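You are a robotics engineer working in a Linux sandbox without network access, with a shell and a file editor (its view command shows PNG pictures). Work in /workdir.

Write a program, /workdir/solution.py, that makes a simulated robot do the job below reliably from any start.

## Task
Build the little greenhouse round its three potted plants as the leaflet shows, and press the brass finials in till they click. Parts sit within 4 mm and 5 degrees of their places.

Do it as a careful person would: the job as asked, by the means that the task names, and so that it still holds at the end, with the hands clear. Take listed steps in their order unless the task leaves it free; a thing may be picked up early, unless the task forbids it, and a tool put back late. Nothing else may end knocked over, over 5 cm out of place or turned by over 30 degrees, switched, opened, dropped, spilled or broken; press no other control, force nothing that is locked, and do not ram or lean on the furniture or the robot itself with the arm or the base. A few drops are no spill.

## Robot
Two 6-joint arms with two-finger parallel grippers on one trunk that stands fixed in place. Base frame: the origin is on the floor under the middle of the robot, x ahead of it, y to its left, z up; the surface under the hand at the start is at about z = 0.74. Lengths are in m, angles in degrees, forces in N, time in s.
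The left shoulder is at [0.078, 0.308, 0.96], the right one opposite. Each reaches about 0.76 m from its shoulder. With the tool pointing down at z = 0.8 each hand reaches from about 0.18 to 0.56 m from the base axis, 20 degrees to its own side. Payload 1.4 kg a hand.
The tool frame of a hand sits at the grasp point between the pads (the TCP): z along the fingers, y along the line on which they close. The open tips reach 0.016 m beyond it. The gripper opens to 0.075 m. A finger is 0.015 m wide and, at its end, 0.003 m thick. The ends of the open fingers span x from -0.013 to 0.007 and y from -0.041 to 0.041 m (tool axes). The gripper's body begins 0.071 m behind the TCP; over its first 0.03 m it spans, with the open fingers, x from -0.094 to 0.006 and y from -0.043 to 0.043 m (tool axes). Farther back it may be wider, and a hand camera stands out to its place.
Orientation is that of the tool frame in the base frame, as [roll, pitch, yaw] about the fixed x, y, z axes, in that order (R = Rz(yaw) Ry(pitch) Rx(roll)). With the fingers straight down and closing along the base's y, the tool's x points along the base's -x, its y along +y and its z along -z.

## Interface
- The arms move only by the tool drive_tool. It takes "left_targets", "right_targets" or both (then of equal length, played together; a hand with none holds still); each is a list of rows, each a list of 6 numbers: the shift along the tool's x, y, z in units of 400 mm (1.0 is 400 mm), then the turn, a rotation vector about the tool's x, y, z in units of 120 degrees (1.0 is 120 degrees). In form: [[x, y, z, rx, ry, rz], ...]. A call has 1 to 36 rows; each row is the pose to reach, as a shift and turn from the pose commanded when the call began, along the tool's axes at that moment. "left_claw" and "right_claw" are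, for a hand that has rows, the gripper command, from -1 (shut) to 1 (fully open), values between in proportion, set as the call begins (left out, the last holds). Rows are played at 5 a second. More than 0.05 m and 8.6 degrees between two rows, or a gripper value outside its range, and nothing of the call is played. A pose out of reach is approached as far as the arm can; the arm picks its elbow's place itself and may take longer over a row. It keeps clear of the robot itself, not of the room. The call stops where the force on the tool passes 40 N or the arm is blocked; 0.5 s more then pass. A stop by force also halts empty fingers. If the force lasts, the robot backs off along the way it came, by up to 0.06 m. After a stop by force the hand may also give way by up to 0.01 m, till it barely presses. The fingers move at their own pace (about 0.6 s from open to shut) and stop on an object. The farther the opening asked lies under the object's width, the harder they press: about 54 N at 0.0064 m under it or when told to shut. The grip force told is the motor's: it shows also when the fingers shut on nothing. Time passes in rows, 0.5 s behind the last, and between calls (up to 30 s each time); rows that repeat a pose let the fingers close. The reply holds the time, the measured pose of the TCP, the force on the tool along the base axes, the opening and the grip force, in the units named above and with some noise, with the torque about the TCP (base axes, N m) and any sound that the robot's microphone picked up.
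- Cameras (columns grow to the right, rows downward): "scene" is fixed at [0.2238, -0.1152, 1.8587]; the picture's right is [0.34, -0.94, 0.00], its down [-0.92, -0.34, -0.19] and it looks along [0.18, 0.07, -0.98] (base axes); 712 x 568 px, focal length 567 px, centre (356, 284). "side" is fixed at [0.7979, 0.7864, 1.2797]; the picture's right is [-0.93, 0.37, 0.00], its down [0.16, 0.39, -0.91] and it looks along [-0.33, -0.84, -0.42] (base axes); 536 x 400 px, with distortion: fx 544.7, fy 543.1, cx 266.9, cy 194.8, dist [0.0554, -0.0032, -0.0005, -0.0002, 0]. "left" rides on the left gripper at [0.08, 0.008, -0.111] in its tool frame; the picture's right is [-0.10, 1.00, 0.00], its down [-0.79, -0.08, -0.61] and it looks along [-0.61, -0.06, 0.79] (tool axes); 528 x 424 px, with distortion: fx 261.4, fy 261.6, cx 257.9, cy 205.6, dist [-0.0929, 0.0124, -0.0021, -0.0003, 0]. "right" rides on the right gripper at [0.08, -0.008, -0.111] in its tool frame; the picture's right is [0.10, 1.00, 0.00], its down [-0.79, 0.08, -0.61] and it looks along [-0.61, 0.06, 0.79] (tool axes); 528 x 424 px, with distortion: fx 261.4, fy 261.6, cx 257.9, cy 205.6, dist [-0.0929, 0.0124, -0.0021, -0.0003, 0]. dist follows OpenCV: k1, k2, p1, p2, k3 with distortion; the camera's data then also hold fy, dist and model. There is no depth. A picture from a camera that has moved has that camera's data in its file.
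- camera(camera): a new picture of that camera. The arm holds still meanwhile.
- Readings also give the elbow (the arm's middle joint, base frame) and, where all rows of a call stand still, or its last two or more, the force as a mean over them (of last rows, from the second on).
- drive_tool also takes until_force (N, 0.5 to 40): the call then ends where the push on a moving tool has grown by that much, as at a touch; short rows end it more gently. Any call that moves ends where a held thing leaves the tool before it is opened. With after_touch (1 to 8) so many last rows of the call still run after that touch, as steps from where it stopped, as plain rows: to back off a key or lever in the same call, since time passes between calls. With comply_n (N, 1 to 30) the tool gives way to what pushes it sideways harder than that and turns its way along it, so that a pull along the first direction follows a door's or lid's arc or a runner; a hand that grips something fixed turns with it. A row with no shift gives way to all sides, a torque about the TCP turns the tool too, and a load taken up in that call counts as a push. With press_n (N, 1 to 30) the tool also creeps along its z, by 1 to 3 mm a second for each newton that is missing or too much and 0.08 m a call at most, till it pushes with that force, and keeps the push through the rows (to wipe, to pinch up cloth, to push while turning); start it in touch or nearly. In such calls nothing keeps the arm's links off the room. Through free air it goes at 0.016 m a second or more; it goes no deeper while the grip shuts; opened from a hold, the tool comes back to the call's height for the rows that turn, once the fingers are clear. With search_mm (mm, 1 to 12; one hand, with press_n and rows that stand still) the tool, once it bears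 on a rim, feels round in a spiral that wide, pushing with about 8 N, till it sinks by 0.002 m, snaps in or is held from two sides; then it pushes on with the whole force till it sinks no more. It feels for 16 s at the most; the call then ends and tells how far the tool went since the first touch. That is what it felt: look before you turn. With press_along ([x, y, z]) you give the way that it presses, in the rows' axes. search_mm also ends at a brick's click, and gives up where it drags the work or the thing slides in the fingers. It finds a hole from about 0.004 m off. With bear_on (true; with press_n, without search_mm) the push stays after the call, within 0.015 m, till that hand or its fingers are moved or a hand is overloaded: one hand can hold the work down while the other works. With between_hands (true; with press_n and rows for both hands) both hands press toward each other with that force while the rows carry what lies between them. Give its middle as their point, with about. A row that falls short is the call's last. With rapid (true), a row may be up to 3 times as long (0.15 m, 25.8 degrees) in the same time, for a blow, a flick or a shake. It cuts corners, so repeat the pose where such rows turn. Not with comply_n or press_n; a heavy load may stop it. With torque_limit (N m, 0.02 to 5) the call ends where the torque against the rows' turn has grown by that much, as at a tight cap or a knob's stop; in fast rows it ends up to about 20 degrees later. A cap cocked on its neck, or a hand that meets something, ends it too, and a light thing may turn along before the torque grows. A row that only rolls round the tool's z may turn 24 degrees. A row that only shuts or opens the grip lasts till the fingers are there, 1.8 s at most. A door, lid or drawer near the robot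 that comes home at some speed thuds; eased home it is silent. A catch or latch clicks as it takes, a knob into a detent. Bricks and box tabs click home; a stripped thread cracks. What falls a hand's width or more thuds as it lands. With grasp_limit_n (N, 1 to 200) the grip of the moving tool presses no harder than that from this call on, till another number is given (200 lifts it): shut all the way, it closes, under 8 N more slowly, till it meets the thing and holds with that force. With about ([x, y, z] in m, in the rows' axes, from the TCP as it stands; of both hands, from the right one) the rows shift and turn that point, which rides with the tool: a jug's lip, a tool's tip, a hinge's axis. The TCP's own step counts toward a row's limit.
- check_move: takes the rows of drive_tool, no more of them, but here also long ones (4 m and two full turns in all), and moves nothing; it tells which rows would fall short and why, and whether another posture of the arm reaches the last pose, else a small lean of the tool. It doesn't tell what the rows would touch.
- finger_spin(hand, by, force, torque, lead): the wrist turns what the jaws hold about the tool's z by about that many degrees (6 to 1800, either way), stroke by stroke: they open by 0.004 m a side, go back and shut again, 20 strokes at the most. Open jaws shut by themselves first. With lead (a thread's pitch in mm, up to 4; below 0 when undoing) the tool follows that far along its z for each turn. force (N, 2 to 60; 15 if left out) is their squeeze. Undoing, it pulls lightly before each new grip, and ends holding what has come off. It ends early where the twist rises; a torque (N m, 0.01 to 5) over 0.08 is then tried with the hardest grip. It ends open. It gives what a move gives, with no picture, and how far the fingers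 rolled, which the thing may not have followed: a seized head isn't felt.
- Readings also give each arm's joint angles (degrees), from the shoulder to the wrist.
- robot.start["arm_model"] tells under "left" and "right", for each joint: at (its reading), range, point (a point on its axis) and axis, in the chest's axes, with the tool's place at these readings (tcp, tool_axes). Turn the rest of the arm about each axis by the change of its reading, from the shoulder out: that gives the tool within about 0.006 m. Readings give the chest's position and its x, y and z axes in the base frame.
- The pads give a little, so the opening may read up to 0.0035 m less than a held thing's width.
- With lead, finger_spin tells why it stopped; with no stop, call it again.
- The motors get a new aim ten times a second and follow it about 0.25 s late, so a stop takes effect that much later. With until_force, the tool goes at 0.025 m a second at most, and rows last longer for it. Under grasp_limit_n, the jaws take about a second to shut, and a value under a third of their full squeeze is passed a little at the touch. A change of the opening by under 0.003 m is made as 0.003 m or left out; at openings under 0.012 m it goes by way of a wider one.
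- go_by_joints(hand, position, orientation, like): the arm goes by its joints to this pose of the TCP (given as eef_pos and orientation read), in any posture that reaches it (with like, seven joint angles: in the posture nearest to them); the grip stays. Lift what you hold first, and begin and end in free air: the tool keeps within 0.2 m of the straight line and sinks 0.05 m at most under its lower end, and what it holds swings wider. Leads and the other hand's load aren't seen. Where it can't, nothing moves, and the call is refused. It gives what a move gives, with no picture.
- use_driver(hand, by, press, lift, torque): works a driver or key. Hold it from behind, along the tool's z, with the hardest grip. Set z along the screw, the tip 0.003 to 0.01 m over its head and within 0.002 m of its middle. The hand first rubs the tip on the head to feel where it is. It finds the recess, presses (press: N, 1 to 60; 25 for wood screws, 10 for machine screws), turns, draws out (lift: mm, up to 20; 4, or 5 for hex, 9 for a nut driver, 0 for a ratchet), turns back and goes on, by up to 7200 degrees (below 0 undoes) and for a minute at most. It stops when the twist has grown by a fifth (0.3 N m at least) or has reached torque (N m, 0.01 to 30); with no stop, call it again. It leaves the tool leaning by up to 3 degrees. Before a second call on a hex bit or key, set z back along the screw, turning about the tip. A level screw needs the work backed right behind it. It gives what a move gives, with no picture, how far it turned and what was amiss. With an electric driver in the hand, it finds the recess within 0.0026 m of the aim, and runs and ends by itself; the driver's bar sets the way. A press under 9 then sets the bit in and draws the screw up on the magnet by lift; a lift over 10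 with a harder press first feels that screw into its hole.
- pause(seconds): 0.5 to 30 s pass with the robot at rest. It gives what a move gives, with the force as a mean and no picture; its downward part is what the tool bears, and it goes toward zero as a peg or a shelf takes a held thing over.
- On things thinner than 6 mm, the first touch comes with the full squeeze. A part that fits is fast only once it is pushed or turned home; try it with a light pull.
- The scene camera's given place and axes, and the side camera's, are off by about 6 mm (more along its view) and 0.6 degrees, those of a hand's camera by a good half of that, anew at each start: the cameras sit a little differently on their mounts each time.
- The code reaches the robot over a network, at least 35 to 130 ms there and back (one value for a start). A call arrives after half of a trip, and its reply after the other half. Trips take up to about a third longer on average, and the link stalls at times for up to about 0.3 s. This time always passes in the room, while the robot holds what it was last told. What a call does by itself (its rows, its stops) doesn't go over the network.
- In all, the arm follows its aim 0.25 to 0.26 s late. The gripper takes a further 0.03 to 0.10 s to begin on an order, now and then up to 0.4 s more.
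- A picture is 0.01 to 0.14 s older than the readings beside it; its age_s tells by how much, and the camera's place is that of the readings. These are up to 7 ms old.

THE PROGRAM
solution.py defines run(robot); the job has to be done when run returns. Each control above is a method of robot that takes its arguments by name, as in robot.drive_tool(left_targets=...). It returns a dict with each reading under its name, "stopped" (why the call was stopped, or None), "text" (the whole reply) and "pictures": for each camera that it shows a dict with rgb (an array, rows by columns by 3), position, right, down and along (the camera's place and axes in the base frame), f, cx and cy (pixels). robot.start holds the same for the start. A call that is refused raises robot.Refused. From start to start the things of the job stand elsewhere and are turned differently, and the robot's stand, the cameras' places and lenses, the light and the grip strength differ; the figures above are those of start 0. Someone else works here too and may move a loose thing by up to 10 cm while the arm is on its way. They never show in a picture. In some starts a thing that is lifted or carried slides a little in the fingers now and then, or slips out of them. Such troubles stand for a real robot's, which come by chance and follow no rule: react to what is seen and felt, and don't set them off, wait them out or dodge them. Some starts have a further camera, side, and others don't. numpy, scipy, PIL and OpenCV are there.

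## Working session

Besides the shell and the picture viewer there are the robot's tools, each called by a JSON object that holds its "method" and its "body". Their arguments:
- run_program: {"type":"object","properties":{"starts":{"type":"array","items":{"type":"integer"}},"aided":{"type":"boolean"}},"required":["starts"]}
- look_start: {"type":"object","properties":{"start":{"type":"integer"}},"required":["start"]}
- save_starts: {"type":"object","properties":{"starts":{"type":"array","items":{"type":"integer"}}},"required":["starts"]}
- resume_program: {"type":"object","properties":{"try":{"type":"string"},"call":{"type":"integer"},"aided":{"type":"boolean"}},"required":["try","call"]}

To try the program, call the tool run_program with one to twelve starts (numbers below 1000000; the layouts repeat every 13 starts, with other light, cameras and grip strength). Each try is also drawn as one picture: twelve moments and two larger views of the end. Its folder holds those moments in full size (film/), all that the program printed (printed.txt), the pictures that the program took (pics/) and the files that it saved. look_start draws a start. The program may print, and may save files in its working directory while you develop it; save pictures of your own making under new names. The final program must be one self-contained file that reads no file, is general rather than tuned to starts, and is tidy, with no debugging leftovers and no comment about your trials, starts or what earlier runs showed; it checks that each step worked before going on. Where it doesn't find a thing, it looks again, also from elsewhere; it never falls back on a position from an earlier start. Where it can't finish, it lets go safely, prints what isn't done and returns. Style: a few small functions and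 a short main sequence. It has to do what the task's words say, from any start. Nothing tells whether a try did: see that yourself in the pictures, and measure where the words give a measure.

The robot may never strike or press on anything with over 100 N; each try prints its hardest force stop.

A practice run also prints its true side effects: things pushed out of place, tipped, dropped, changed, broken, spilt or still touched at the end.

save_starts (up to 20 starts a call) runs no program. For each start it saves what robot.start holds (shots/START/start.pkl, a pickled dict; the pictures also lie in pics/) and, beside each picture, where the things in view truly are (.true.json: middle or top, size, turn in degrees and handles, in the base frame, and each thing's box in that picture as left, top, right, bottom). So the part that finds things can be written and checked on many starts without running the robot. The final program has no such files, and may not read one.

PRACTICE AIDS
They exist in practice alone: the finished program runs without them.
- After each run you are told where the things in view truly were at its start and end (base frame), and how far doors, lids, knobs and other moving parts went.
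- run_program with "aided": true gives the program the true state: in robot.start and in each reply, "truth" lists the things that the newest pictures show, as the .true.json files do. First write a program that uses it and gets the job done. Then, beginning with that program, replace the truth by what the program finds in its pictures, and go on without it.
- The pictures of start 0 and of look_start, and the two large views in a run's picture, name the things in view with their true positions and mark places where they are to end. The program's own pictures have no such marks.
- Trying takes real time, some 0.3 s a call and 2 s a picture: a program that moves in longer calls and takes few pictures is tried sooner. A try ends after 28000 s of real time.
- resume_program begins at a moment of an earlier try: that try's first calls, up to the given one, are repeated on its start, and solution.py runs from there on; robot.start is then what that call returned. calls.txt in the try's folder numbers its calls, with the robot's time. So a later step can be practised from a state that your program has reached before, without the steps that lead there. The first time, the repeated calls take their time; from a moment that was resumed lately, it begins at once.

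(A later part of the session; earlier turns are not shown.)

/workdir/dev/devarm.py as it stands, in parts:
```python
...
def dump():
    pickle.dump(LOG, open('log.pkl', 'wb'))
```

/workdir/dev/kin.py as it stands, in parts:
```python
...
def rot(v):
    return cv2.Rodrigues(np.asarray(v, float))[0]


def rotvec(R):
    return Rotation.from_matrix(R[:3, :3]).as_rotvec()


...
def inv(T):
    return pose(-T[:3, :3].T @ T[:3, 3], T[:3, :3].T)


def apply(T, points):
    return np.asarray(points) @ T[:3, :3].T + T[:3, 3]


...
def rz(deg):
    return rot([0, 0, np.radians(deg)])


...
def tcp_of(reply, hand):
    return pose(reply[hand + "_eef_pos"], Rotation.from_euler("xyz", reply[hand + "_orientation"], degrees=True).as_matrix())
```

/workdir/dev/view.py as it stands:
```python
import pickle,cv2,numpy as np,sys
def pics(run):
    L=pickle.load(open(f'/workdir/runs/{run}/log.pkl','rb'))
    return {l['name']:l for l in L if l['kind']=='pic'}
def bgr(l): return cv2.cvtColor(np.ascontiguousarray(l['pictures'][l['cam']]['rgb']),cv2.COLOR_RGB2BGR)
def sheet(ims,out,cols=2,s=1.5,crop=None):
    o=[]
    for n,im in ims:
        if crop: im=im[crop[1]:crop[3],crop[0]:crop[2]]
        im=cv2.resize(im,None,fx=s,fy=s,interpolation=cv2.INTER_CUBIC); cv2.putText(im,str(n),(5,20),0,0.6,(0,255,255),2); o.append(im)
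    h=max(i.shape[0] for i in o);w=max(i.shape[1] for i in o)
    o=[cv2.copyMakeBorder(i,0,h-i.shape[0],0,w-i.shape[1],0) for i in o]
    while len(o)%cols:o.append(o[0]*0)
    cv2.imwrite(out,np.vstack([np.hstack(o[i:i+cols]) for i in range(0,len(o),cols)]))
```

View /workdir/v/a.png

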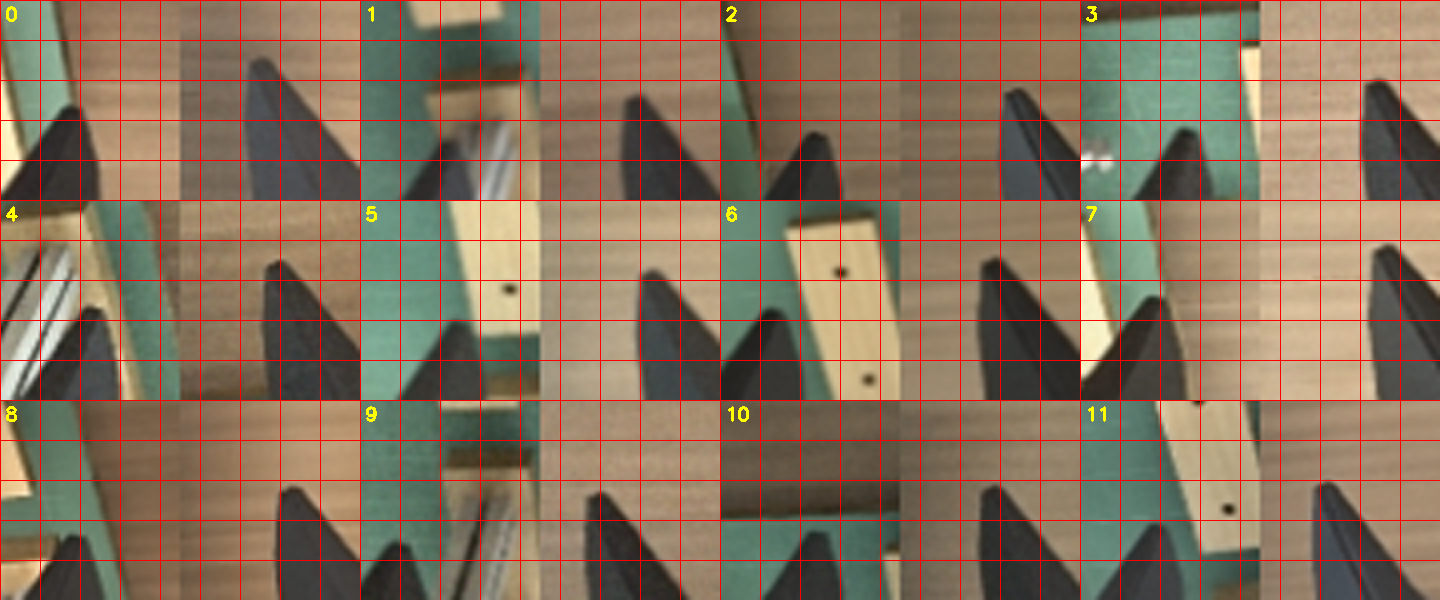

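```bash
cd /workdir; cat > dev/vis.py <<'E'

# ---------------------------------------------------------------- solid models and fitting them to pictures

COLOURS = dict(white=(205, 205, 200), mat=(88, 132, 108), wood=(195, 152, 98), table=(150, 118, 92), hole=(45, 34, 26),
               frame=(48, 58, 58), brass=(175, 135, 55), grey=(150, 150, 155), finger=(45, 46, 50), blue=(60, 105, 175),
               red=(175, 95, 65), yellow=(200, 180, 65), clutter=(1, 1, 1), unknown=(130, 120, 105))
MATERIAL = {name: i for i, name in enumerate(COLOURS)}


def tones(rgb):
    """Colour as log brightness (played down, since shade changes it) and two log colour ratios."""
    r, g, b = np.moveaxis(np.log(np.asarray(rgb, np.float32) + 12), -1, 0)
    return np.stack([0.15 * (r + g + b), r - g, 0.7 * (b - 0.5 * (r + g))], -1)


TONES = tones(list(COLOURS.values()))


class Shape:
    """A union of convex solids, each a (lower outline, upper outline, material) in mm."""

    def __init__(self, solids):
        self.solids = solids
        planes, edges = [], []
        for a, b, _ in solids:
            a, b = a / 1000, b / 1000
            a2, b2 = np.roll(a, -1, 0), np.roll(b, -1, 0)
            normals = np.vstack([np.cross(b2 - a, b - a2), np.cross(a, a2).sum(0), np.cross(b, b2).sum(0)])
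            normals /= np.linalg.norm(normals, axis=1, keepdims=True)
            points = np.vstack([a, a[0], b[0]])
            normals *= np.sign(((points - np.vstack([a, b]).mean(0)) * normals).sum(1))[:, None]
            planes.append(np.c_[normals, (normals * points).sum(1)])
            edges += [np.stack(pair, 1) for pair in ((a, a2), (b, b2), (a, b))]
        self.starts = np.cumsum([0] + [len(p) for p in planes[:-1]])
        self.owner = np.repeat(np.arange(len(planes)), [len(p) for p in planes])
        self.planes = np.vstack(planes)
        self.edges = np.vstack(edges)
        self.material = np.array([MATERIAL[m] for _, _, m in solids])
        self.low, self.high = self.edges.min((0, 1)), self.edges.max((0, 1))

    def cast(self, origin, rays):
        """Distance to the first solid on each ray, and the plane that is met there."""
        slope = rays @ self.planes[:, :3].T
        t = (self.planes[:, 3] - self.planes[:, :3] @ origin) / np.where(np.abs(slope) < 1e-9, 1e-9, slope)
        entering = np.where(slope <= -1e-9, t, -np.inf)
        enter = np.maximum.reduceat(entering, self.starts, 1)
        leave = np.minimum.reduceat(np.where(slope > -1e-9, t, np.inf), self.starts, 1)
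        enter[(enter > leave) | (enter < 0)] = np.inf
        first = enter.argmin(1)
        return enter.min(1), np.where(self.owner == first[:, None], entering, -np.inf).argmax(1)


def slab(outline, lo, hi, material, axis=2):
    """A convex outline drawn out along an axis."""
    outline = np.asarray(outline, float)
    return np.insert(outline, axis, lo, 1), np.insert(outline, axis, hi, 1), material


def rectangle(x0, x1, y0, y1):
    return np.array([[x0, y0], [x1, y0], [x1, y1], [x0, y1]], float)


def block(x, y, wx, wy, z0, z1, material):
    return slab(rectangle(x - wx / 2, x + wx / 2, y - wy / 2, y + wy / 2), z0, z1, material)


def circle(x, y, radius, n=16):
    angles = (np.arange(n) + 0.5) * 2 * np.pi / n
    return np.c_[np.cos(angles), np.sin(angles)] * radius * 2 / (1 + np.cos(np.pi / n)) + (x, y)


def turned(profile, material, outline=circle(0, 0, 1)):
    """Stacked cones through a list of (height, radius)."""
    return [(np.insert(outline * r0, 2, z0, 1), np.insert(outline * r1, 2, z1, 1), material)
            for (z0, r0), (z1, r1) in zip(profile, profile[1:]) if z1 > z0]


class Body:
    """Something with a pose in its parent's frame, and a doubt (covariance of shift and turn) about that pose."""

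    def __init__(self, name, shape=None, parent=None, local=None):
        self.name, self.shape = name, shape
        self.put(parent, np.eye(4) if local is None else local)

    def put(self, parent, local, doubt=None):
        self.parent, self.local, self.expected, self.doubt = parent, local.copy(), local.copy(), doubt

    @property
    def pose(self):
        return self.local if self.parent is None else self.parent.pose @ self.local

    def hangs_on(self, other):
        return self is other or (self.parent is not None and self.parent.hangs_on(other))


def doubt(mm, degrees):
    return np.diag(np.r_[np.ones(3) * mm / 1000, np.radians(np.ones(3) * degrees)] ** 2)


def nudge(twist):
    return pose(twist[:3], rot(twist[3:]))


def twist_of(T):
    return np.r_[T[:3, 3], rotvec(T)]


def cast(bodies, origin, rays):
    """Distance, material and surface normal of what each ray meets first."""
    depth = np.full(len(rays), np.inf)
    material = np.full(len(rays), MATERIAL["unknown"])
    normal = np.zeros((len(rays), 3))
    for body in bodies:
        T, shape = body.pose, body.shape
        o, d = (origin - T[:3, 3]) @ T[:3, :3], rays @ T[:3, :3] + 1e-12
        t0, t1 = (shape.low - o) / d, (shape.high - o) / d
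        near = np.flatnonzero(np.maximum(np.minimum(t0, t1).max(1), 0) <= np.minimum(np.maximum(t0, t1).min(1), depth))
        if len(near):
            t, plane = shape.cast(o, d[near])
            hit = t < depth[near]
            near, plane = near[hit], plane[hit]
            depth[near], material[near] = t[hit], shape.material[shape.owner[plane]]
            normal[near] = shape.planes[plane, :3] @ T[:3, :3].T
    return depth, material, normal


def sample(image, uv):
    flat = uv.reshape(len(uv), -1, 2).astype(np.float32)
    return cv2.remap(image, flat, None, cv2.INTER_LINEAR, borderMode=cv2.BORDER_REPLICATE).reshape(*uv.shape[:-1], -1)


class View:
    """A picture, its lens, and the body that stands for its camera."""

    def __init__(self, picture, eye):
        self.eye = eye
        self.rgb = cv2.GaussianBlur(picture["rgb"].astype(np.float32), (0, 0), 0.6)
        self.tones = tones(self.rgb)
        self.focal = np.array([picture["f"], picture.get("fy", picture["f"])])
        self.centre = np.array([picture["cx"], picture["cy"]]) - 0.5
        self.dist = np.array(picture.get("dist", np.zeros(5)), float)
        self.size = np.array(self.rgb.shape[1::-1])

    def project(self, points):
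        T = self.eye.pose
        c = (points - T[:3, 3]) @ T[:3, :3]
        x, y = np.moveaxis(c[..., :2] / np.maximum(c[..., 2:], 1e-4), -1, 0)
        k1, k2, p1, p2, _ = self.dist
        r2 = np.minimum(x * x + y * y, 3)
        radial = 1 + r2 * (k1 + k2 * r2)
        x, y = np.clip(x, -3, 3), np.clip(y, -3, 3)
        bent = [x * radial + 2 * p1 * x * y + p2 * (r2 + 2 * x * x), y * radial + p1 * (r2 + 2 * y * y) + 2 * p2 * x * y]
        return np.stack(bent, -1) * self.focal + self.centre

    def rays(self, uv):
        flat = ((np.asarray(uv, float) - self.centre) / self.focal).reshape(-1, 1, 2)
        rays = np.c_[cv2.undistortPoints(flat, np.eye(3), self.dist)[:, 0], np.ones(len(flat))]
        return rays / np.linalg.norm(rays, axis=1, keepdims=True) @ self.eye.pose[:3, :3].T

    def inside(self, uv, border=4):
        return np.all((uv > border) & (uv < self.size - 1 - border), -1)


class Outline:
    """Points on the edges of a body that a view should show, with the change of tone expected across them."""

    def __init__(self, view, body, scene, spacing=4.0):
        self.view, self.body = view, body
        T, origin, edges = body.pose, view.eye.pose[:3, 3], body.shape.edges
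        ends = apply(T, edges)
        span = ends[:, 1] - ends[:, 0]
        part = np.clip(((origin - ends[:, 0]) * span).sum(1) / np.maximum((span * span).sum(1), 1e-12), 0, 1)
        distance = np.linalg.norm(ends[:, 0] + part[:, None] * span - origin, axis=1)
        count = np.minimum(np.linalg.norm(span, axis=1) / distance * view.focal[0] / spacing + 0.75, 120).astype(int)
        edge = np.repeat(np.arange(len(edges)), count)
        along = (np.arange(len(edge)) - np.repeat(np.cumsum(count) - count, count) + 0.5) / count[edge]
        points = ends[edge, 0] + along[:, None] * span[edge]
        uv = view.project(points)
        tangent = view.project(points + span[edge] * (0.25 / count[edge])[:, None]) - uv
        length = np.linalg.norm(tangent, axis=1)
        keep = view.inside(uv) & (length > spacing / 20)
        edge, along, points, uv = edge[keep], along[keep], points[keep], uv[keep]
        normal = tangent[keep, ::-1] * (-1, 1) / length[keep, None]
        keep, change, sure = self.visible(points, uv, normal, scene) if len(uv) else (np.zeros(0, bool), np.zeros((0, 3)), np.zeros(0))
        self.edge, self.along = edge[keep], along[keep]
        self.points, self.normal = apply(inv(T), points[keep]), normal[keep]
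        self.change, self.sure = change[keep], sure[keep]

    def visible(self, points, uv, normal, scene):
        view, origin = self.view, self.view.eye.pose[:3, 3]
        distance = np.linalg.norm(points - origin, axis=1)
        rays = (points - origin) / distance[:, None]
        aside = view.rays(uv + normal) - view.rays(uv)
        both = np.vstack([rays - 0.25 * aside, rays + 0.25 * aside])
        depth, material, facing = (a.reshape(2, len(uv), *a.shape[1:]) for a in cast(scene, origin, both))
        near = np.minimum(depth, 9) - distance
        keep = (np.abs(near).min(0) < 0.004 * distance) & (near.min(0) > -0.008 * distance)
        keep &= ~np.any(material == MATERIAL["clutter"], 0)
        alike = material[0] == material[1]
        keep &= ~alike | ((facing[0] * facing[1]).sum(1) < 0.8) | (np.abs(near[0] - near[1]) > 0.004)
        tone = TONES[material]
        tone[..., 0] += 0.13 * facing[..., 2]
        change = tone[1] - tone[0]
        size = np.linalg.norm(change, axis=1)
        sure = np.where(np.any(material == MATERIAL["unknown"], 0), 0.5, 1) * np.clip(size / 0.25, 0.1, 1)
        return keep, change / np.maximum(size, 1e-6)[:, None], sure

    def pixels(self):
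        return self.view.project(apply(self.body.pose, self.points))

    def likeness(self, uv):
        """How much the picture looks like each edge at the pixels given for it (points x tries x 2)."""
        step = 1.5 * self.normal[:, None]
        change = sample(self.view.tones, uv + step) - sample(self.view.tones, uv - step)
        size = np.linalg.norm(change, axis=2)
        agree = np.maximum((change * self.change[:, None]).sum(2), 0)
        sure = self.sure[:, None]
        return (sure * agree + (1 - sure) * 0.4 * size) / (size + 0.12)

    def measure(self, reach):
        """Where the picture has each edge, in pixels along its normal, and the weight of that finding."""
        uv, n = self.pixels(), self.normal[:, None]
        offsets = np.arange(-reach - 1, reach + 1.01, 0.5)
        line = uv[:, None] + offsets[:, None] * n
        colour = sum(sample(self.view.rgb, line + k * n[..., ::-1] * (1, -1)) for k in (-1.2, 0, 1.2)) / 3
        slope = np.linalg.norm(colour[:, 2:] - colour[:, :-2], axis=2)
        before, here, after = slope[:, :-2], slope[:, 1:-1], slope[:, 2:]
        score = self.likeness(line[:, 2:-2]) * ((here >= before) & (here > after)) * here / (here + 3)
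        best = (score * np.exp(-(offsets[2:-2] / reach) ** 2)).argmax(1)
        a, b, c, score = (v[np.arange(len(uv)), best] for v in (before, here, after, score))
        found = offsets[2:-2][best] + 0.25 * np.clip((c - a) / np.maximum(2 * b - a - c, 1e-6), -1, 1)
        self.target = (uv * self.normal).sum(1) + found
        self.weight = score ** 2

    def misses(self):
        return self.target - (self.pixels() * self.normal).sum(1)

    def motion(self, free):
        """Pixel motion of the points for a small shift and turn of each free body (points x 2 x unknowns)."""
        points = apply(self.body.pose, self.points)
        uv = self.view.project(points)
        by_shift = np.stack([self.view.project(points + 1e-5 * e) - uv for e in np.eye(3)], -1) / 1e-5
        columns = []
        for body in free:
            sign = int(self.body.hangs_on(body)) - int(self.view.eye.hangs_on(body))
            T = body.pose
            by_turn = np.cross((points - T[:3, 3])[:, None], by_shift)
            columns += [sign * by_shift @ T[:3, :3], sign * by_turn @ T[:3, :3]]
        return np.concatenate(columns, 2)

    def support(self):
        """The share of the outline that the picture bears out."""
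        self.measure(2.0)
        good = (np.abs(self.misses()) < 1.2) & (self.weight > 0.04)
        return (good * self.sure).sum() / self.sure.sum()


def outlines(views, bodies, scene, spacing=4.0):
    found = [Outline(view, body, scene, spacing) for view in views for body in bodies]
    return [o for o in found if len(o.points) > 2]


def rough_fit(body, lines, sigmas=3.0):
    """Try poses on a grid within the body's doubt, along the motions that show most, and keep the best."""
    if not lines:
        return
    root = np.linalg.cholesky(body.doubt)
    motions = [o.motion([body]) @ root for o in lines]
    across = np.vstack([np.einsum("ni,nij->nj", o.normal, m) * np.sqrt(o.sure)[:, None] for o, m in zip(lines, motions)])
    _, spread, modes = np.linalg.svd(across / np.sqrt(sum(o.sure.sum() for o in lines)), full_matrices=False)
    pixels, best = [o.pixels() for o in lines], np.zeros(6)
    for pair, width in (((0, 1), sigmas), ((2, 3), sigmas), ((0, 1), sigmas / 3), ((0, 2), sigmas / 3)):
        if max(pair) >= len(spread):
            continue
        steps = [np.linspace(-width, width, 2 * int(min(width * spread[k] / 0.9, 16)) + 1) * (width * spread[k] > 0.9) for k in pair]
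        tries = best + np.stack(np.meshgrid(*steps), -1).reshape(-1, 2) @ modes[list(pair)]
        score = sum(o.likeness(uv[:, None] + (m @ tries.T).transpose(0, 2, 1)).T @ o.sure for o, uv, m in zip(lines, pixels, motions))
        best = tries[np.argmax(score * (1 - 0.008 * (tries ** 2).sum(1)))]
    body.local = body.local @ nudge(root @ best)


def fine_fit(free, lines, reaches=(4.0, 3.0, 2.0)):
    """Robust least squares on the edges and the doubts; gives the covariance that is left."""
    prior = np.zeros((6 * len(free),) * 2)
    for i, body in enumerate(free):
        prior[6 * i:6 * i + 6, 6 * i:6 * i + 6] = np.linalg.inv(body.doubt)
    for reach in reaches:
        for o in lines:
            o.measure(reach)
        slopes = [np.einsum("ni,nij->nj", o.normal, o.motion(free)) for o in lines]
        for scale in (reach / 2, reach / 3, reach / 4):
            H, g = prior.copy(), -prior @ np.concatenate([twist_of(inv(b.expected) @ b.local) for b in free])
            for o, J in zip(lines, slopes):
                miss = o.misses()
                w = o.weight / (1 + (miss / scale) ** 2) * 1.5
                H += J.T @ (J * w[:, None])
                g += J.T @ (miss * w)
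            step = np.linalg.solve(H, g)
            for i, body in enumerate(free):
                body.local = body.local @ nudge(step[6 * i:6 * i + 6])
    return np.linalg.inv(H)
E
cat > dev/pshapes.py <<'E'
D = dict(mat_x0=-215, mat_x1=145, mat_y0=-400, mat_y1=400, base_x=132, base_y=200, base_h=20, hx=46, hy=80, hole=9.6, bx=0, by=0,
  rack_x=10, rack_wx=220, rack_wy=34, rack_h=16, stand_x=-165, stand_wx=80, stand_wy=30, stand_h=12, stand_hole=2.5, stand_sep=22,
  hold_l=70, hold_w=5, hold_h=10, hold_gap=4.5, ghold_l=80, ghold_w=5, ghold_h=10, ghold_gap=7.5,
  post_lo=15, post_hi=117, post_w=18, groove=4.6, tenon=9, tip=5, taper=3, 
  fw=5, fw_top=4, fw_bot=4, mull=1.6, mull_y=25, pane_t=3, rfw=4, rfw_long=3.5, rmull=26, roof_t=3,
  e_ox=66, e_oy=108, e_hole=10, e_sy=66, e_sw=7, e_sl=51, e_hx=46, e_hy=80,
  r_ny=66, r_nw=7, r_nh=4, r_hy=77, r_hole=5,
  g_tongue=48, g_z0=10, g_z1=16, g_x1=62, g_notch=6.5, g_nz=48, g_stop=22, g_dz=32, g_dr=7, g_top=53,
  ring_r=21, ring_h=4, ring_y=48, ring_in=18,
  pot_r0=15.5, pot_r1=20.5, pot_h=36, knob_r=6.5, knob_z=9, knob_n=3.5)
SQUARE = rectangle(-1, 1, -1, 1)
def make_shapes(d):
    class P: pass
    p = P(); p.__dict__.update(d)
    S = {}
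    kit = [slab(rectangle(p.mat_x0, p.mat_x1, p.mat_y0, p.mat_y1), -0.1, 0, 'mat'), slab(rectangle(p.mat_x0, p.mat_x1, p.mat_y0, p.mat_y1), -9, -0.1, 'wood'),
           block(p.rack_x, 365, p.rack_wx, p.rack_wy, 0, p.rack_h, 'wood'), block(p.stand_x, 365, p.stand_wx, p.stand_wy, 0, p.stand_h, 'wood')]
    kit += [slab(circle(p.stand_x + s * p.stand_sep, 365, p.stand_hole, 8), p.stand_h, p.stand_h + .05, 'hole') for s in (-1, 1)]
    kit += [block(x + s * (p.hold_gap + p.hold_w) / 2, 225, p.hold_w, p.hold_l, 0, p.hold_h, 'wood') for x in (110, 58, 6, -46) for s in (-1, 1)]
    kit += [block(x + s * (p.ghold_gap + p.ghold_w) / 2, 225, p.ghold_w, p.ghold_l, 0, p.ghold_h, 'wood') for x in (-105, -165) for s in (-1, 1)]
    S['kit'] = kit
    S['table'] = [slab(rectangle(-260, 500, -408, 1200), -40, -9, 'table')]
    S['base'] = [block(p.bx, p.by, p.base_x, p.base_y, 0, p.base_h, 'wood')] + [block(p.bx + a * p.hx, p.by + b * p.hy, p.hole, p.hole, p.base_h, p.base_h + .05, 'hole') for a in (-1, 1) for b in (-1, 1)]
    for k in (-1, 0, 1):
        S['base'] += [slab(circle(p.bx, p.by + k * p.ring_y, p.ring_r, 24), p.base_h, p.base_h + p.ring_h, 'grey'), slab(circle(p.bx, p.by + k * p.ring_y, p.ring_in, 24), p.base_h + p.ring_h, p.base_h + p.ring_h + .05, 'wood')]
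    c, w = (p.post_w + p.groove) / 4, (p.post_w - p.groove) / 2
    S['post'] = [block(a * c, b * c, w, w, p.post_lo, p.post_hi, 'white') for a in (-1, 1) for b in (-1, 1)] + \
        turned([(0, p.tip / 2), (p.taper, p.tenon / 2), (p.post_lo, p.tenon / 2)], 'white', SQUARE) + [block(0, 0, p.tenon, p.tenon, p.post_lo, p.post_hi, 'hole')] + \
        turned([(p.post_hi, p.tenon / 2), (132 - p.taper, p.tenon / 2), (132, p.tip / 2)], 'white', SQUARE)
    def pane(w, bars):
        return [block(0, s * (w - p.fw) / 2, p.pane_t, p.fw, 0, 99, 'frame') for s in (-1, 1)] + [block(0, 0, p.pane_t, w - 2 * p.fw, 0, p.fw_bot, 'frame'), block(0, 0, p.pane_t, w - 2 * p.fw, 99 - p.fw_top, 99, 'frame')] + \
            [block(0, y, p.pane_t, p.mull, p.fw_bot, 99 - p.fw_top, 'frame') for y in bars]
    S['wide'] = pane(150, (-p.mull_y, p.mull_y)); S['narrow'] = pane(82, (0,))
    S['roof'] = [block(0, s * (160 - p.rfw) / 2, 58, p.rfw, 0, p.roof_t, 'frame') for s in (-1, 1)] + [block(s * (58 - p.rfw_long) / 2, 0, p.rfw_long, 160 - 2 * p.rfw, 0, p.roof_t, 'frame') for s in (-1, 1)] + \
        [block(0, s * p.rmull, 58 - 2 * p.rfw_long, p.mull, 0, p.roof_t, 'frame') for s in (-1, 1)] + turned([(p.roof_t, p.knob_n), (p.knob_z, p.knob_n), (p.knob_z, p.knob_r), (18, p.knob_r)], 'brass')
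    S['eaves'] = [block(s * (116 + p.e_ox) / 4, 0, (116 - p.e_ox) / 2, 184, 0, 12, 'white') for s in (-1, 1)] + [block(0, s * (184 + p.e_oy) / 4, p.e_ox, (184 - p.e_oy) / 2, 0, 12, 'white') for s in (-1, 1)] + \
        [block(a * p.e_hx, b * p.e_hy, p.e_hole, p.e_hole, 12, 12.05, 'hole') for a in (-1, 1) for b in (-1, 1)] + [block(0, s * p.e_sy, p.e_sl, p.e_sw, 12, 12.05, 'hole') for s in (-1, 1)]
    S['ridge'] = [block(0, 0, 12, 170, p.r_nh, 18, 'white'), block(0, 0, 12, 2 * p.r_ny - p.r_nw, 0, p.r_nh, 'white')] + \
        [block(0, s * (85 + p.r_ny + p.r_nw / 2) / 2, 12, 85 - p.r_ny - p.r_nw / 2, 0, p.r_nh, 'white') for s in (-1, 1)] + [block(0, s * p.r_hy, p.r_hole, p.r_hole, 18, 18.05, 'hole') for s in (-1, 1)]
    S['gable'] = [block(0, 0, 6, p.g_tongue, 0, p.g_z0, 'white'), block(0, 0, 6, 2 * p.g_notch, p.g_z0, p.g_nz, 'white'), slab(circle(0, p.g_dz, p.g_dr), -3.05, 3.05, 'frame', 0)]
    for s in (-1, 1):
        S['gable'] += [slab([(s * p.g_notch, p.g_z0), (s * p.g_x1, p.g_z0), (s * p.g_x1, p.g_z1), (s * p.g_notch, p.g_top)], -3, 3, 'white', 0), block(0, s * (68 + p.g_x1) / 2, 6, 68 - p.g_x1, p.g_z0, p.g_stop, 'white')]
    for col in ('blue', 'red', 'yellow'):
        S[col] = turned([(0, p.pot_r0), (p.pot_h, p.pot_r1)], col, circle(0, 0, 1, 24)) + [slab(circle(0, 0, p.pot_r1 - 2.5, 24), p.pot_h, p.pot_h + .05, 'hole')] + turned([(p.pot_h, 15), (50, 18), (59, 9)], 'clutter', circle(0, 0, 1, 8))
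    return {k: Shape(v) for k, v in S.items()}
def finger_mask(opening):
    o = opening * 500
    return Shape([(np.array([[-10, s * (o - 1), 18], [8, s * (o - 1), 18], [8, s * (o + 5), 18], [-10, s * (o + 5), 18.]]), np.array([[-90, s * (o - 1), -72], [10, s * (o - 1), -72], [10, s * (o + 28), -72], [-90, s * (o + 28), -72.]]), 'clutter') for s in (-1, 1)] + [block(-42, 0, 108, 100, -110, -62, 'clutter')])
def draw(view, lines, s=2, crop=None, meas=False):
    im = cv2.resize(cv2.cvtColor(view.raw, cv2.COLOR_RGB2BGR), None, fx=s, fy=s, interpolation=cv2.INTER_CUBIC)
    for o in lines:
        uv = o.pixels()
        for k, (u, v) in enumerate((uv + 0.5) * s - 0.5):
            cv2.circle(im, (int(u * 16), int(v * 16)), 14, (0, 0, 255) if o.sure[k] > 0.45 else (255, 0, 255), -1, cv2.LINE_AA, 4)
    if crop: im = im[int(crop[1] * s):int(crop[3] * s), int(crop[0] * s):int(crop[2] * s)]
    return im
def cam_pose(p):
    U, _, V = np.linalg.svd(np.c_[p['right'], p['down'], p['along']])
    return pose(p['position'], U @ V)
E
cat > dev/b1.py <<'E'
import sys; sys.path.insert(0,'/workdir/dev')
from view import *
for f in ('kin','vis','pshapes'): exec(open(f'/workdir/dev/{f}.py').read())
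np.set_printoptions(precision=2,suppress=True,linewidth=200)
def world(S,K=(0.46,-0.015,0.749)):
    kit=Body('kit',S['kit'],None,pose(K))
    B=[kit,Body('base',S['base'],kit)]
    def add(n,x,y,z=0,yaw=0): B.append(Body(n,S[n],kit,pose(np.array([x,y,z])/1000,rz(yaw))))
    for x in (-80,-20,40,100): add('post',x,365,1)
    for n,x in (('wide',110),('wide',58),('narrow',6),('narrow',-46),('gable',-105),('gable',-165)): add(n,x,225)
    add('eaves',65,-255);add('ridge',-113,-360,0,90);add('roof',-65,-225);add('roof',-161,-225)
    add('blue',343-460,-107+15);add('red',261-460,81+15);add('yellow',302-460,-8+15)
    return kit,B,Body('table',S['table'],kit)
if __name__=='__main__':
    S=make_shapes(D);kit,B,table=world(S)
    P=pics('003_start1');out=[];poses={}
    for n,l in P.items():
        if n.startswith('leaf'): continue
        p=l['pictures'][l['cam']]
        scene=B+[table]
        if l['cam']=='scene':
            eye=Body('eye');eye.put(None,cam_pose(p),doubt(8,0.7));mov=eye
        else:
            mov=Body('hand',finger_mask(0.075));T=tcp_of(l,l['hand']);mov.put(None,T,doubt(8,2.5))
            eye=Body('eye',None,mov,inv(T)@cam_pose(p));scene=scene+[mov]
        v=View(p,eye);v.raw=p['rgb']
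        t0=time.time()
        L=outlines([v],B,scene,8);t1=time.time();rough_fit(mov,L);t2=time.time()
        L=outlines([v],B,scene);fine_fit([mov],L,(6,4));L=outlines([v],B,scene);fine_fit([mov],L);t3=time.time()
        tw=twist_of(inv(mov.expected)@mov.local)
        print(n,tw[:3]*1000,np.degrees(tw[3:]),sum(len(o.points) for o in L),np.round(sum(o.support()*o.sure.sum() for o in L)/sum(o.sure.sum() for o in L),2),np.array([t1-t0,t2-t1,t3-t2]))
        out.append((n,draw(v,L,1.5,(0,0,528,300))));poses[n]=mov.local
    pickle.dump(poses,open('/workdir/dev/poses1.pkl','wb'))
    for k in range(4): sheet(out[6*k:6*k+6],f'/workdir/v/{"abcd"[k]}.png',2,1)
E
python3 dev/b1.py
```

```text
Traceback (most recent call last):
  File "/workdir/dev/b1.py", line 24, in <module>
    mov=Body('hand',finger_mask(0.075));T=tcp_of(l,l['hand']);mov.put(None,T,doubt(8,2.5))
                                          ~~~~~~^^^^^^^^^^^^^
  File "<string>", line 100, in tcp_of
KeyError: 'right_eef_pos'
```

```bash
cd /workdir; python3 - <<'E'
import pickle
L=pickle.load(open('runs/003_start1/log.pkl','rb'))
l=L[2];print(l.keys(),l['text']);print({k:v for k,v in l['pictures']['right'].items() if k!='rgb'})
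E
python3 - <<'E'
import re
s=open('/workdir/dev/view.py').read()
s=s.replace("    return {l['name']:l for l in L if l['kind']=='pic'}","""    P={};last={}
    for l in L:
        if l['kind']=='pic': P[l['name']]={**last,**l}
        else: last=l
    return P""")
open('/workdir/dev/view.py','w').write(s)
E
python3 dev/b1.py
```

```text
dict_keys(['kind', 'name', 'hand', 'cam', 'cmd', 'dt', 'stopped', 'text', 'taken', 'pictures']) taken
{'position': array([ 0.3575, -0.0957,  0.9691]), 'right': array([-0.416 ,  0.9094,  0.0026]), 'down': array([0.7686, 0.3501, 0.5355]), 'along': array([ 0.4861,  0.2247, -0.8445]), 'f': 261.4, 'cx': 257.9, 'cy': 205.6, 'fy': 261.6, 'dist': array([-0.0929,  0.0124, -0.0021, -0.0003,  0.    ]), 'model': 'radial', 'age_s': 0.093}
base_top [-2.75 -4.21  6.67] [ 2.36  1.31 -0.34] 2005 0.81 [0.04 0.19 0.19]
base_near [-2.01 -1.24  4.69] [ 2.02  1.81 -0.73] 1473 0.77 [0.04 0.14 0.17]
base_obl [ 0.04 -0.68  6.96] [ 1.65  2.64 -0.82] 1360 0.87 [0.04 0.13 0.16]
eaves_top [-1.39 -0.04  3.12] [ 1.81  1.3  -0.46] 1239 0.87 [0.02 0.09 0.09]
eaves_near [-0.12  3.18  4.27] [ 1.65  1.95 -0.63] 1076 0.83 [0.02 0.11 0.08]
eaves_side [0.67 3.25 5.87] [ 1.31  2.29 -0.76] 1284 0.85 [0.02 0.1  0.09]
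roof [-1.2  -1.35  4.49] [ 1.97  1.41 -0.55] 1582 0.76 [0.03 0.14 0.12]
roof2 [-2.33  0.93  2.93] [ 2.28  1.15 -0.52] 1519 0.81 [0.03 0.13 0.12]
ridge [ 3.98 -2.59  5.17] [ 2.13 -0.53 -0.82] 970 0.91 [0.01 0.08 0.07]
ridge2 [ 3.74 -1.32  7.26] [ 2.02 -0.46 -0.36] 1050 0.88 [0.01 0.07 0.08]
ridge3 [ 1.5  -2.66  3.19] [ 1.94 -0.78 -1.07] 781 0.93 [0.01 0.07 0.06]
pot [-2.56 -3.89  5.61] [ 2.69  0.72 -0.58] 2100 0.77 [0.04 0.17 0.18]
stand [ 5.87 -1.07 -0.93] [ 0.25 -1.22  2.22] 1237 0.77 [0.04 0.1  0.19]
post_top [3.72 0.34 1.04] [ 0.57 -1.02  2.22] 2157 0.78 [0.04 0.13 0.21]
post_side [ 8.34 -1.78 -2.4 ] [ 0.22 -0.29  2.46] 1934 0.75 [0.04 0.12 0.2 ]
post_side2 [ 0.47 -0.98 -0.75] [-0.02 -0.06  2.57] 2217 0.77 [0.06 0.14 0.28]
gable [ 7.57  0.33 -0.18] [ 0.14 -0.54  2.22] 1678 0.69 [0.05 0.16 0.23]
gable2 [8.2  0.45 0.15] [ 0.09 -0.56  2.69] 1297 0.48 [0.05 0.13 0.22]
gable3 [ 5.22 -1.4   0.8 ] [ 0.13 -0.94  2.46] 1900 0.73 [0.05 0.16 0.22]
gable4 [ 4.41 -2.56 -0.49] [ 0.03 -0.46  2.19] 1787 0.63 [0.05 0.12 0.2 ]
pane [ 7.74 -0.9  -0.95] [ 0.04 -0.48  2.68] 3038 0.71 [0.05 0.22 0.22]
pane2 [ 5.73 -1.52 -0.05] [ 0.12 -0.53  2.42] 3394 0.7 [0.04 0.25 0.23]
pane3 [ 3.34 -0.99  0.68] [ 0.39 -0.36  2.11] 2181 0.66 [0.05 0.14 0.21]
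fin [4.09 0.46 1.19] [ 0.5  -0.34  2.69] 1782 0.69 [0.05 0.13 0.23]
scene [4.59 1.19 3.45] [ 0.43 -0.41  0.33] 4995 0.84 [0.05 0.27 0.28]
```

View /workdir/v/c.png

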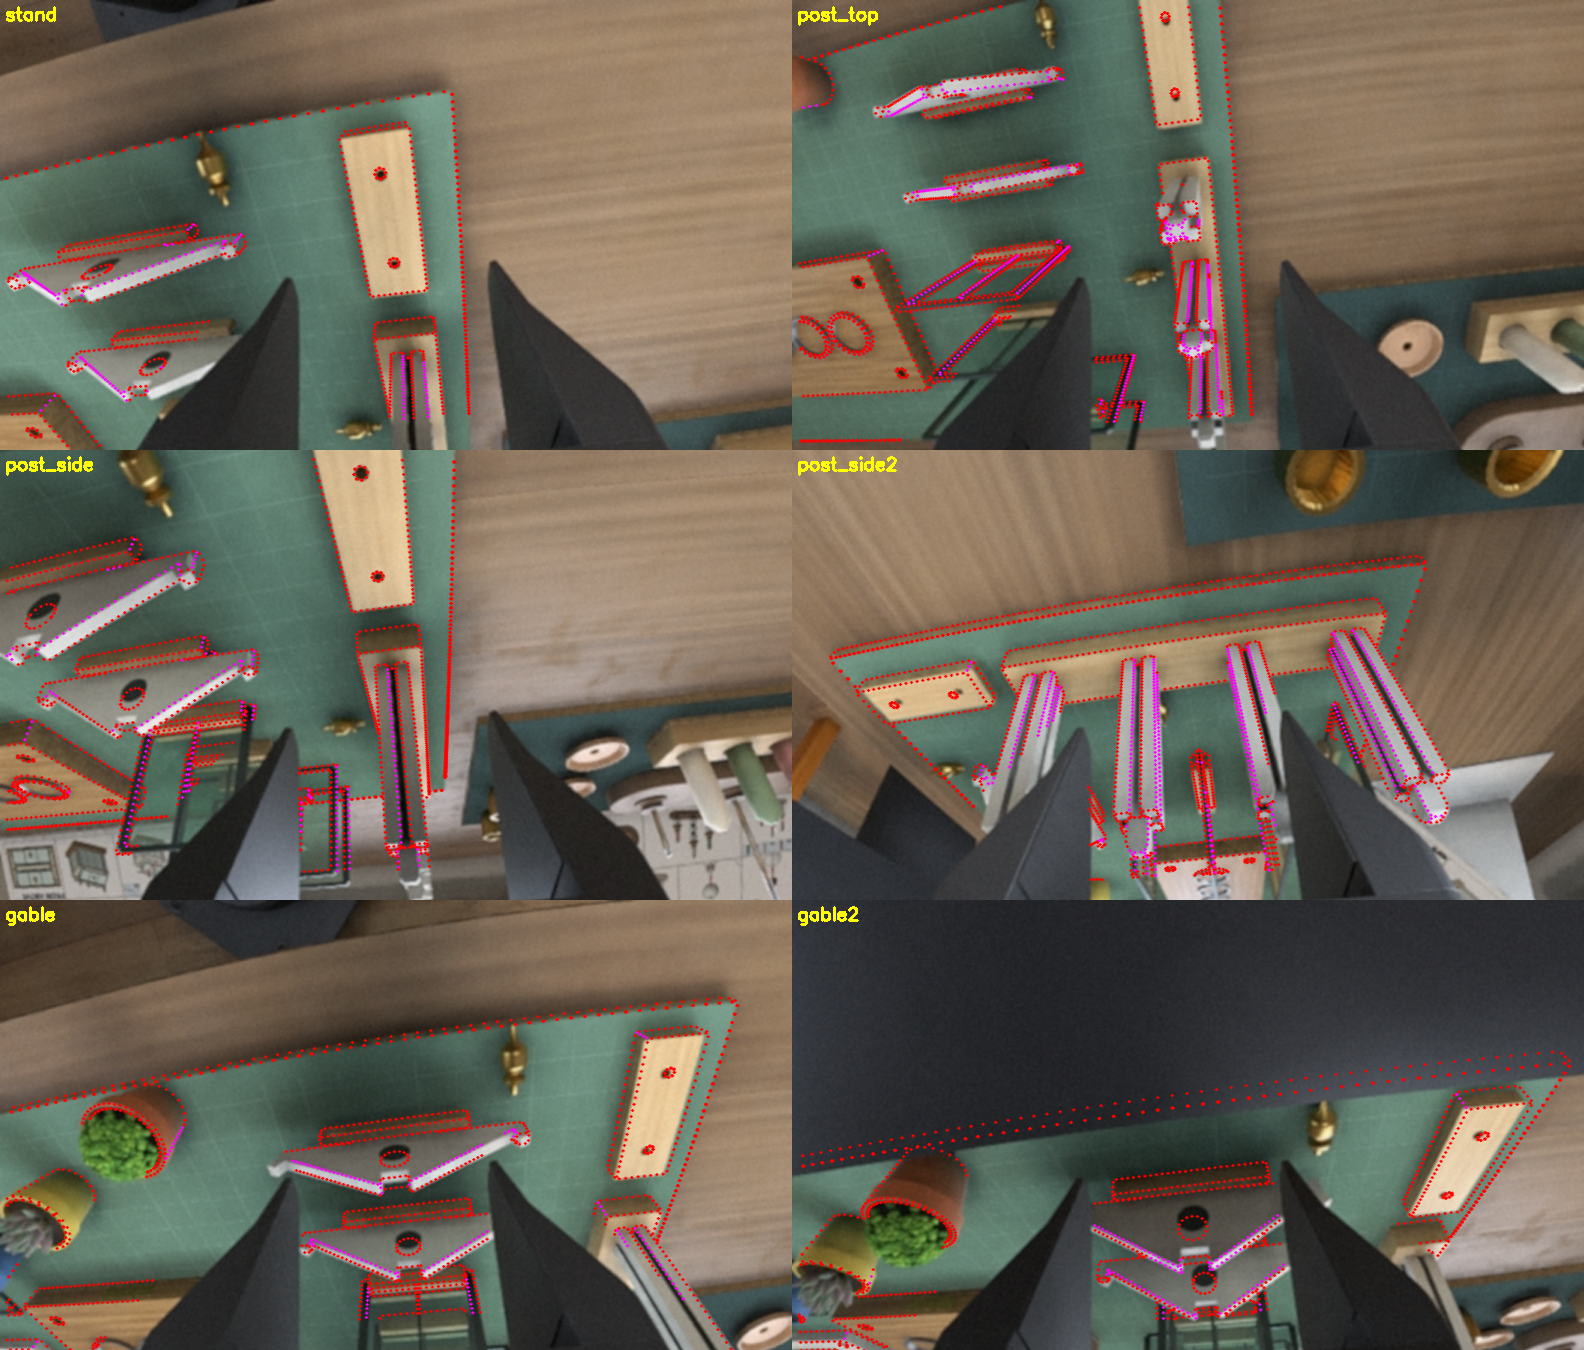

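```bash
cd /workdir; cat >> dev/pshapes.py <<'E'
def bundle(d, make, bodies, free, jobs, names, reaches=(4, 3, 3, 2, 2, 2), sig=3.0, spacing=4.0):
    """jobs: list of (view, fitted bodies, scene); bodies get their shape from make(d)[body.name]"""
    d = dict(d); d0 = dict(d)
    for reach in reaches:
        S = make(d)
        for b in bodies: b.shape = S[b.name]
        L = [o for v, B, sc in jobs for o in outlines([v], B, sc, spacing)]
        dS = [make({**d, k: d[k] + 0.01}) for k in names]
        dE = {n: np.stack([(s[n].edges - S[n].edges) / 0.01 for s in dS], -1) if names else np.zeros(S[n].edges.shape + (0,)) for n in {o.body.name for o in L}}
        n = 6 * len(free) + len(names)
        H = np.zeros((n, n)); g = np.zeros(n); res = []
        for i, b in enumerate(free):
            I = np.linalg.inv(b.doubt); H[6*i:6*i+6, 6*i:6*i+6] = I; g[6*i:6*i+6] = -I @ twist_of(inv(b.expected) @ b.local)
        for j, k in enumerate(names):
            H[6*len(free)+j, 6*len(free)+j] = 1 / sig**2; g[6*len(free)+j] = (d0[k] - d[k]) / sig**2
        Js = []
        for o in L:
            o.measure(reach)
            idx = [i for i, b in enumerate(free) if o.body.hangs_on(b) or o.view.eye.hangs_on(b)]
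            M = np.einsum('ni,nij->nj', o.normal, o.motion([free[i] for i in idx] + [o.body]))
            E = dE[o.body.name][o.edge]; dp = E[:, 0] * (1 - o.along)[:, None, None] + E[:, 1] * o.along[:, None, None]
            J = np.c_[M[:, :-6], np.einsum('ni,nik->nk', M[:, -6:-3], dp)]
            cols = np.r_[[6*i+k for i in idx for k in range(6)], 6*len(free) + np.arange(len(names))].astype(int)
            Js.append((o, J, cols, o.misses()))
        x = np.zeros(n)
        for scale in (reach / 2, reach / 3, reach / 4):
            H2, g2 = H.copy(), g.copy()
            for o, J, cols, m in Js:
                w = o.weight / (1 + ((m - J @ x[cols]) / scale) ** 2) * 1.5
                H2[np.ix_(cols, cols)] += J.T @ (J * w[:, None]); g2[cols] += J.T @ (m * w)
            x = np.linalg.solve(H2, g2)
        for i, b in enumerate(free): b.local = b.local @ nudge(x[6*i:6*i+6])
        for j, k in enumerate(names): d[k] += x[6*len(free)+j]
        m = np.concatenate([(m - J @ x[cols])[o.weight > 0.1] for o, J, cols, m in Js])
        print('reach', reach, len(m), 'median miss', round(np.median(np.abs(m)), 3), flush=True)
    S = make(d)
    for b in bodies: b.shape = S[b.name]
    sd = np.sqrt(np.diag(np.linalg.inv(H2)))[6*len(free):]
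    print('; '.join(f'{k}={d[k]:.2f}({s:.2f})' for k, s in zip(names, sd)))
    return d
BEAM = Shape([slab(rectangle(-120, 150, -420, 420), 780, 880, 'clutter')])
E
cat > dev/b2.py <<'E'
exec(open('/workdir/dev/b1.py').read().split("if __name__")[0])
D.update(stand_h=8,g_dz=28,g_x1=63,post_hi=118)
S=make_shapes(D);kit,B,table=world(S)
P=pics('003_start1');poses=pickle.load(open('/workdir/dev/poses1.pkl','rb'))
jobs=[];free=[]
for n,l in P.items():
    if n.startswith('leaf') or n in('gable2',): continue
    p=l['pictures'][l['cam']];scene=B+[table]
    if l['cam']=='scene':
        eye=Body('eye');eye.put(None,cam_pose(p),doubt(8,0.7));mov=eye
    else:
        mov=Body('hand',finger_mask(0.075));T=tcp_of(l,l['hand']);mov.put(None,T,doubt(8,2.5))
        eye=Body('eye',None,mov,inv(T)@cam_pose(p));scene=scene+[mov]
    mov.local=poses[n]
    v=View(p,eye);v.raw=p['rgb'];v.n=n;jobs.append((v,B,scene));free.append(mov)
for b in B[2:]:
    b.doubt=doubt([.4,.4,.2],0.3) if b.name not in('red','blue','yellow','roof') else doubt([1,1,.1],[.1,.1,.5])
    free.append(b)
d=bundle(D,make_shapes,B,free,jobs,list(D),reaches=(5,4,4,3,3,2,2,2))
for b in B[2:]: print(b.name,b.local[:3,3]*1000,np.degrees(rotvec(b.local)))
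pickle.dump((d,{v.n:v.eye.pose for v,_,_ in jobs}),open('/workdir/dev/bundle1.pkl','wb'))
out=[(v.n,draw(v,outlines([v],Bs,sc),1.5,(0,0,528,300))) for v,Bs,sc in jobs]
for k in range(4): sheet(out[6*k:6*k+6],f'/workdir/v/{"abcd"[k]}.png',2,1)
E
time python3 dev/b2.py
```

```text
reach 5 33596 median miss 0.198
reach 4 33923 median miss 0.186
reach 4 34070 median miss 0.184
reach 3 33867 median miss 0.177
reach 3 33828 median miss 0.175
reach 2 33292 median miss 0.165
reach 2 33234 median miss 0.164
reach 2 33238 median miss 0.161
mat_x0=-214.74(0.08); mat_x1=144.34(0.14); mat_y0=-399.79(0.23); mat_y1=399.83(0.07); base_x=132.05(0.13); base_y=200.07(0.18); base_h=20.86(0.10); hx=46.01(0.08); hy=80.05(0.10); hole=8.90(0.10); bx=-0.04(0.09); by=-0.18(0.13); rack_x=9.88(0.23); rack_wx=219.71(0.44); rack_wy=34.03(0.15); rack_h=17.13(0.20); stand_x=-162.54(0.11); stand_wx=81.05(0.25); stand_wy=30.03(0.13); stand_h=9.14(0.16); stand_hole=2.13(0.07); stand_sep=22.49(0.10); hold_l=69.83(0.24); hold_w=5.86(0.11); hold_h=15.85(0.15); hold_gap=3.94(0.17); ghold_l=79.50(0.36); ghold_w=6.14(0.17); ghold_h=10.31(0.29); ghold_gap=6.43(0.30); post_lo=16.85(0.54); post_hi=116.33(0.20); post_w=18.17(0.07); groove=3.31(0.10); tenon=9.45(0.20); tip=6.68(0.55); taper=1.60(0.29); fw=6.42(0.08); fw_top=4.01(0.16); fw_bot=3.70(0.39); mull=1.98(0.10); mull_y=25.04(0.12); pane_t=2.20(0.10); rfw=3.85(0.08); rfw_long=3.89(0.06); rmull=26.00(0.06); roof_t=2.78(0.14); e_ox=68.06(0.16); e_oy=109.98(0.18); e_hole=9.93(0.09); e_sy=66.03(0.06); e_sw=6.14(0.09); e_sl=50.77(0.30); e_hx=46.08(0.09); e_hy=80.02(0.08); r_ny=66.38(0.35); r_nw=8.39(0.69); r_nh=4.05(0.45); r_hy=75.99(0.11); r_hole=4.64(0.13); g_tongue=48.00(3.00); g_z0=10.07(0.27); g_z1=19.75(0.44); g_x1=61.54(0.50); g_notch=6.90(0.19); g_nz=44.23(0.38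); g_stop=24.64(0.35); g_dz=26.89(0.26); g_dr=7.49(0.13); g_top=53.85(0.30); ring_r=21.67(0.09); ring_h=1.57(0.13); ring_y=47.96(0.11); ring_in=16.50(0.07); pot_r0=15.04(0.18); pot_r1=21.20(0.05); pot_h=37.99(0.18); knob_r=6.12(0.13); knob_z=8.79(2.57); knob_n=5.88(0.20)
post [-79.96 365.09   1.02] [-0.01  0.04 -0.04]
post [-20.13 365.08   1.02] [ 0.03  0.01 -0.05]
post [ 39.84 365.02   1.01] [-0.01 -0.04  0.02]
post [ 99.74 364.96   1.02] [-0.01 -0.06  0.02]
wide [109.73 224.9   -0.07] [-0.01  0.06  0.01]
wide [ 57.94 224.89  -0.16] [ 0.05 -0.1   0.09]
narrow [  5.89 224.85  -0.01] [-0.01 -0.08  0.17]
narrow [-46.04 224.81  -0.06] [ 0.05 -0.03  0.12]
gable [-105.09  225.     -0.03] [ 0.07 -0.01 -0.01]
gable [-165.15  225.06    0.04] [ 0.07 -0.04 -0.03]
eaves [  64.96 -255.28   -0.06] [-0.03 -0.05 -0.03]
ridge [-113.17 -360.42   -0.07] [-0.22  0.35 89.95]
roof [ -65.21 -225.24    0.03] [-0.   -0.04  0.03]
roof [-160.21 -225.16    0.01] [-0.02  0.   -0.02]
blue [-117.13  -92.2    -0.03] [ 0.01 -0.   -0.01]
red [-199.09   95.99   -0.  ] [-0.01 -0.   -0.01]
yellow [-158.18    6.87    0.05] [-0.01 -0.01  0.  ]
real	0m28.521s
user	0m43.926s
sys	0m0.537s
```

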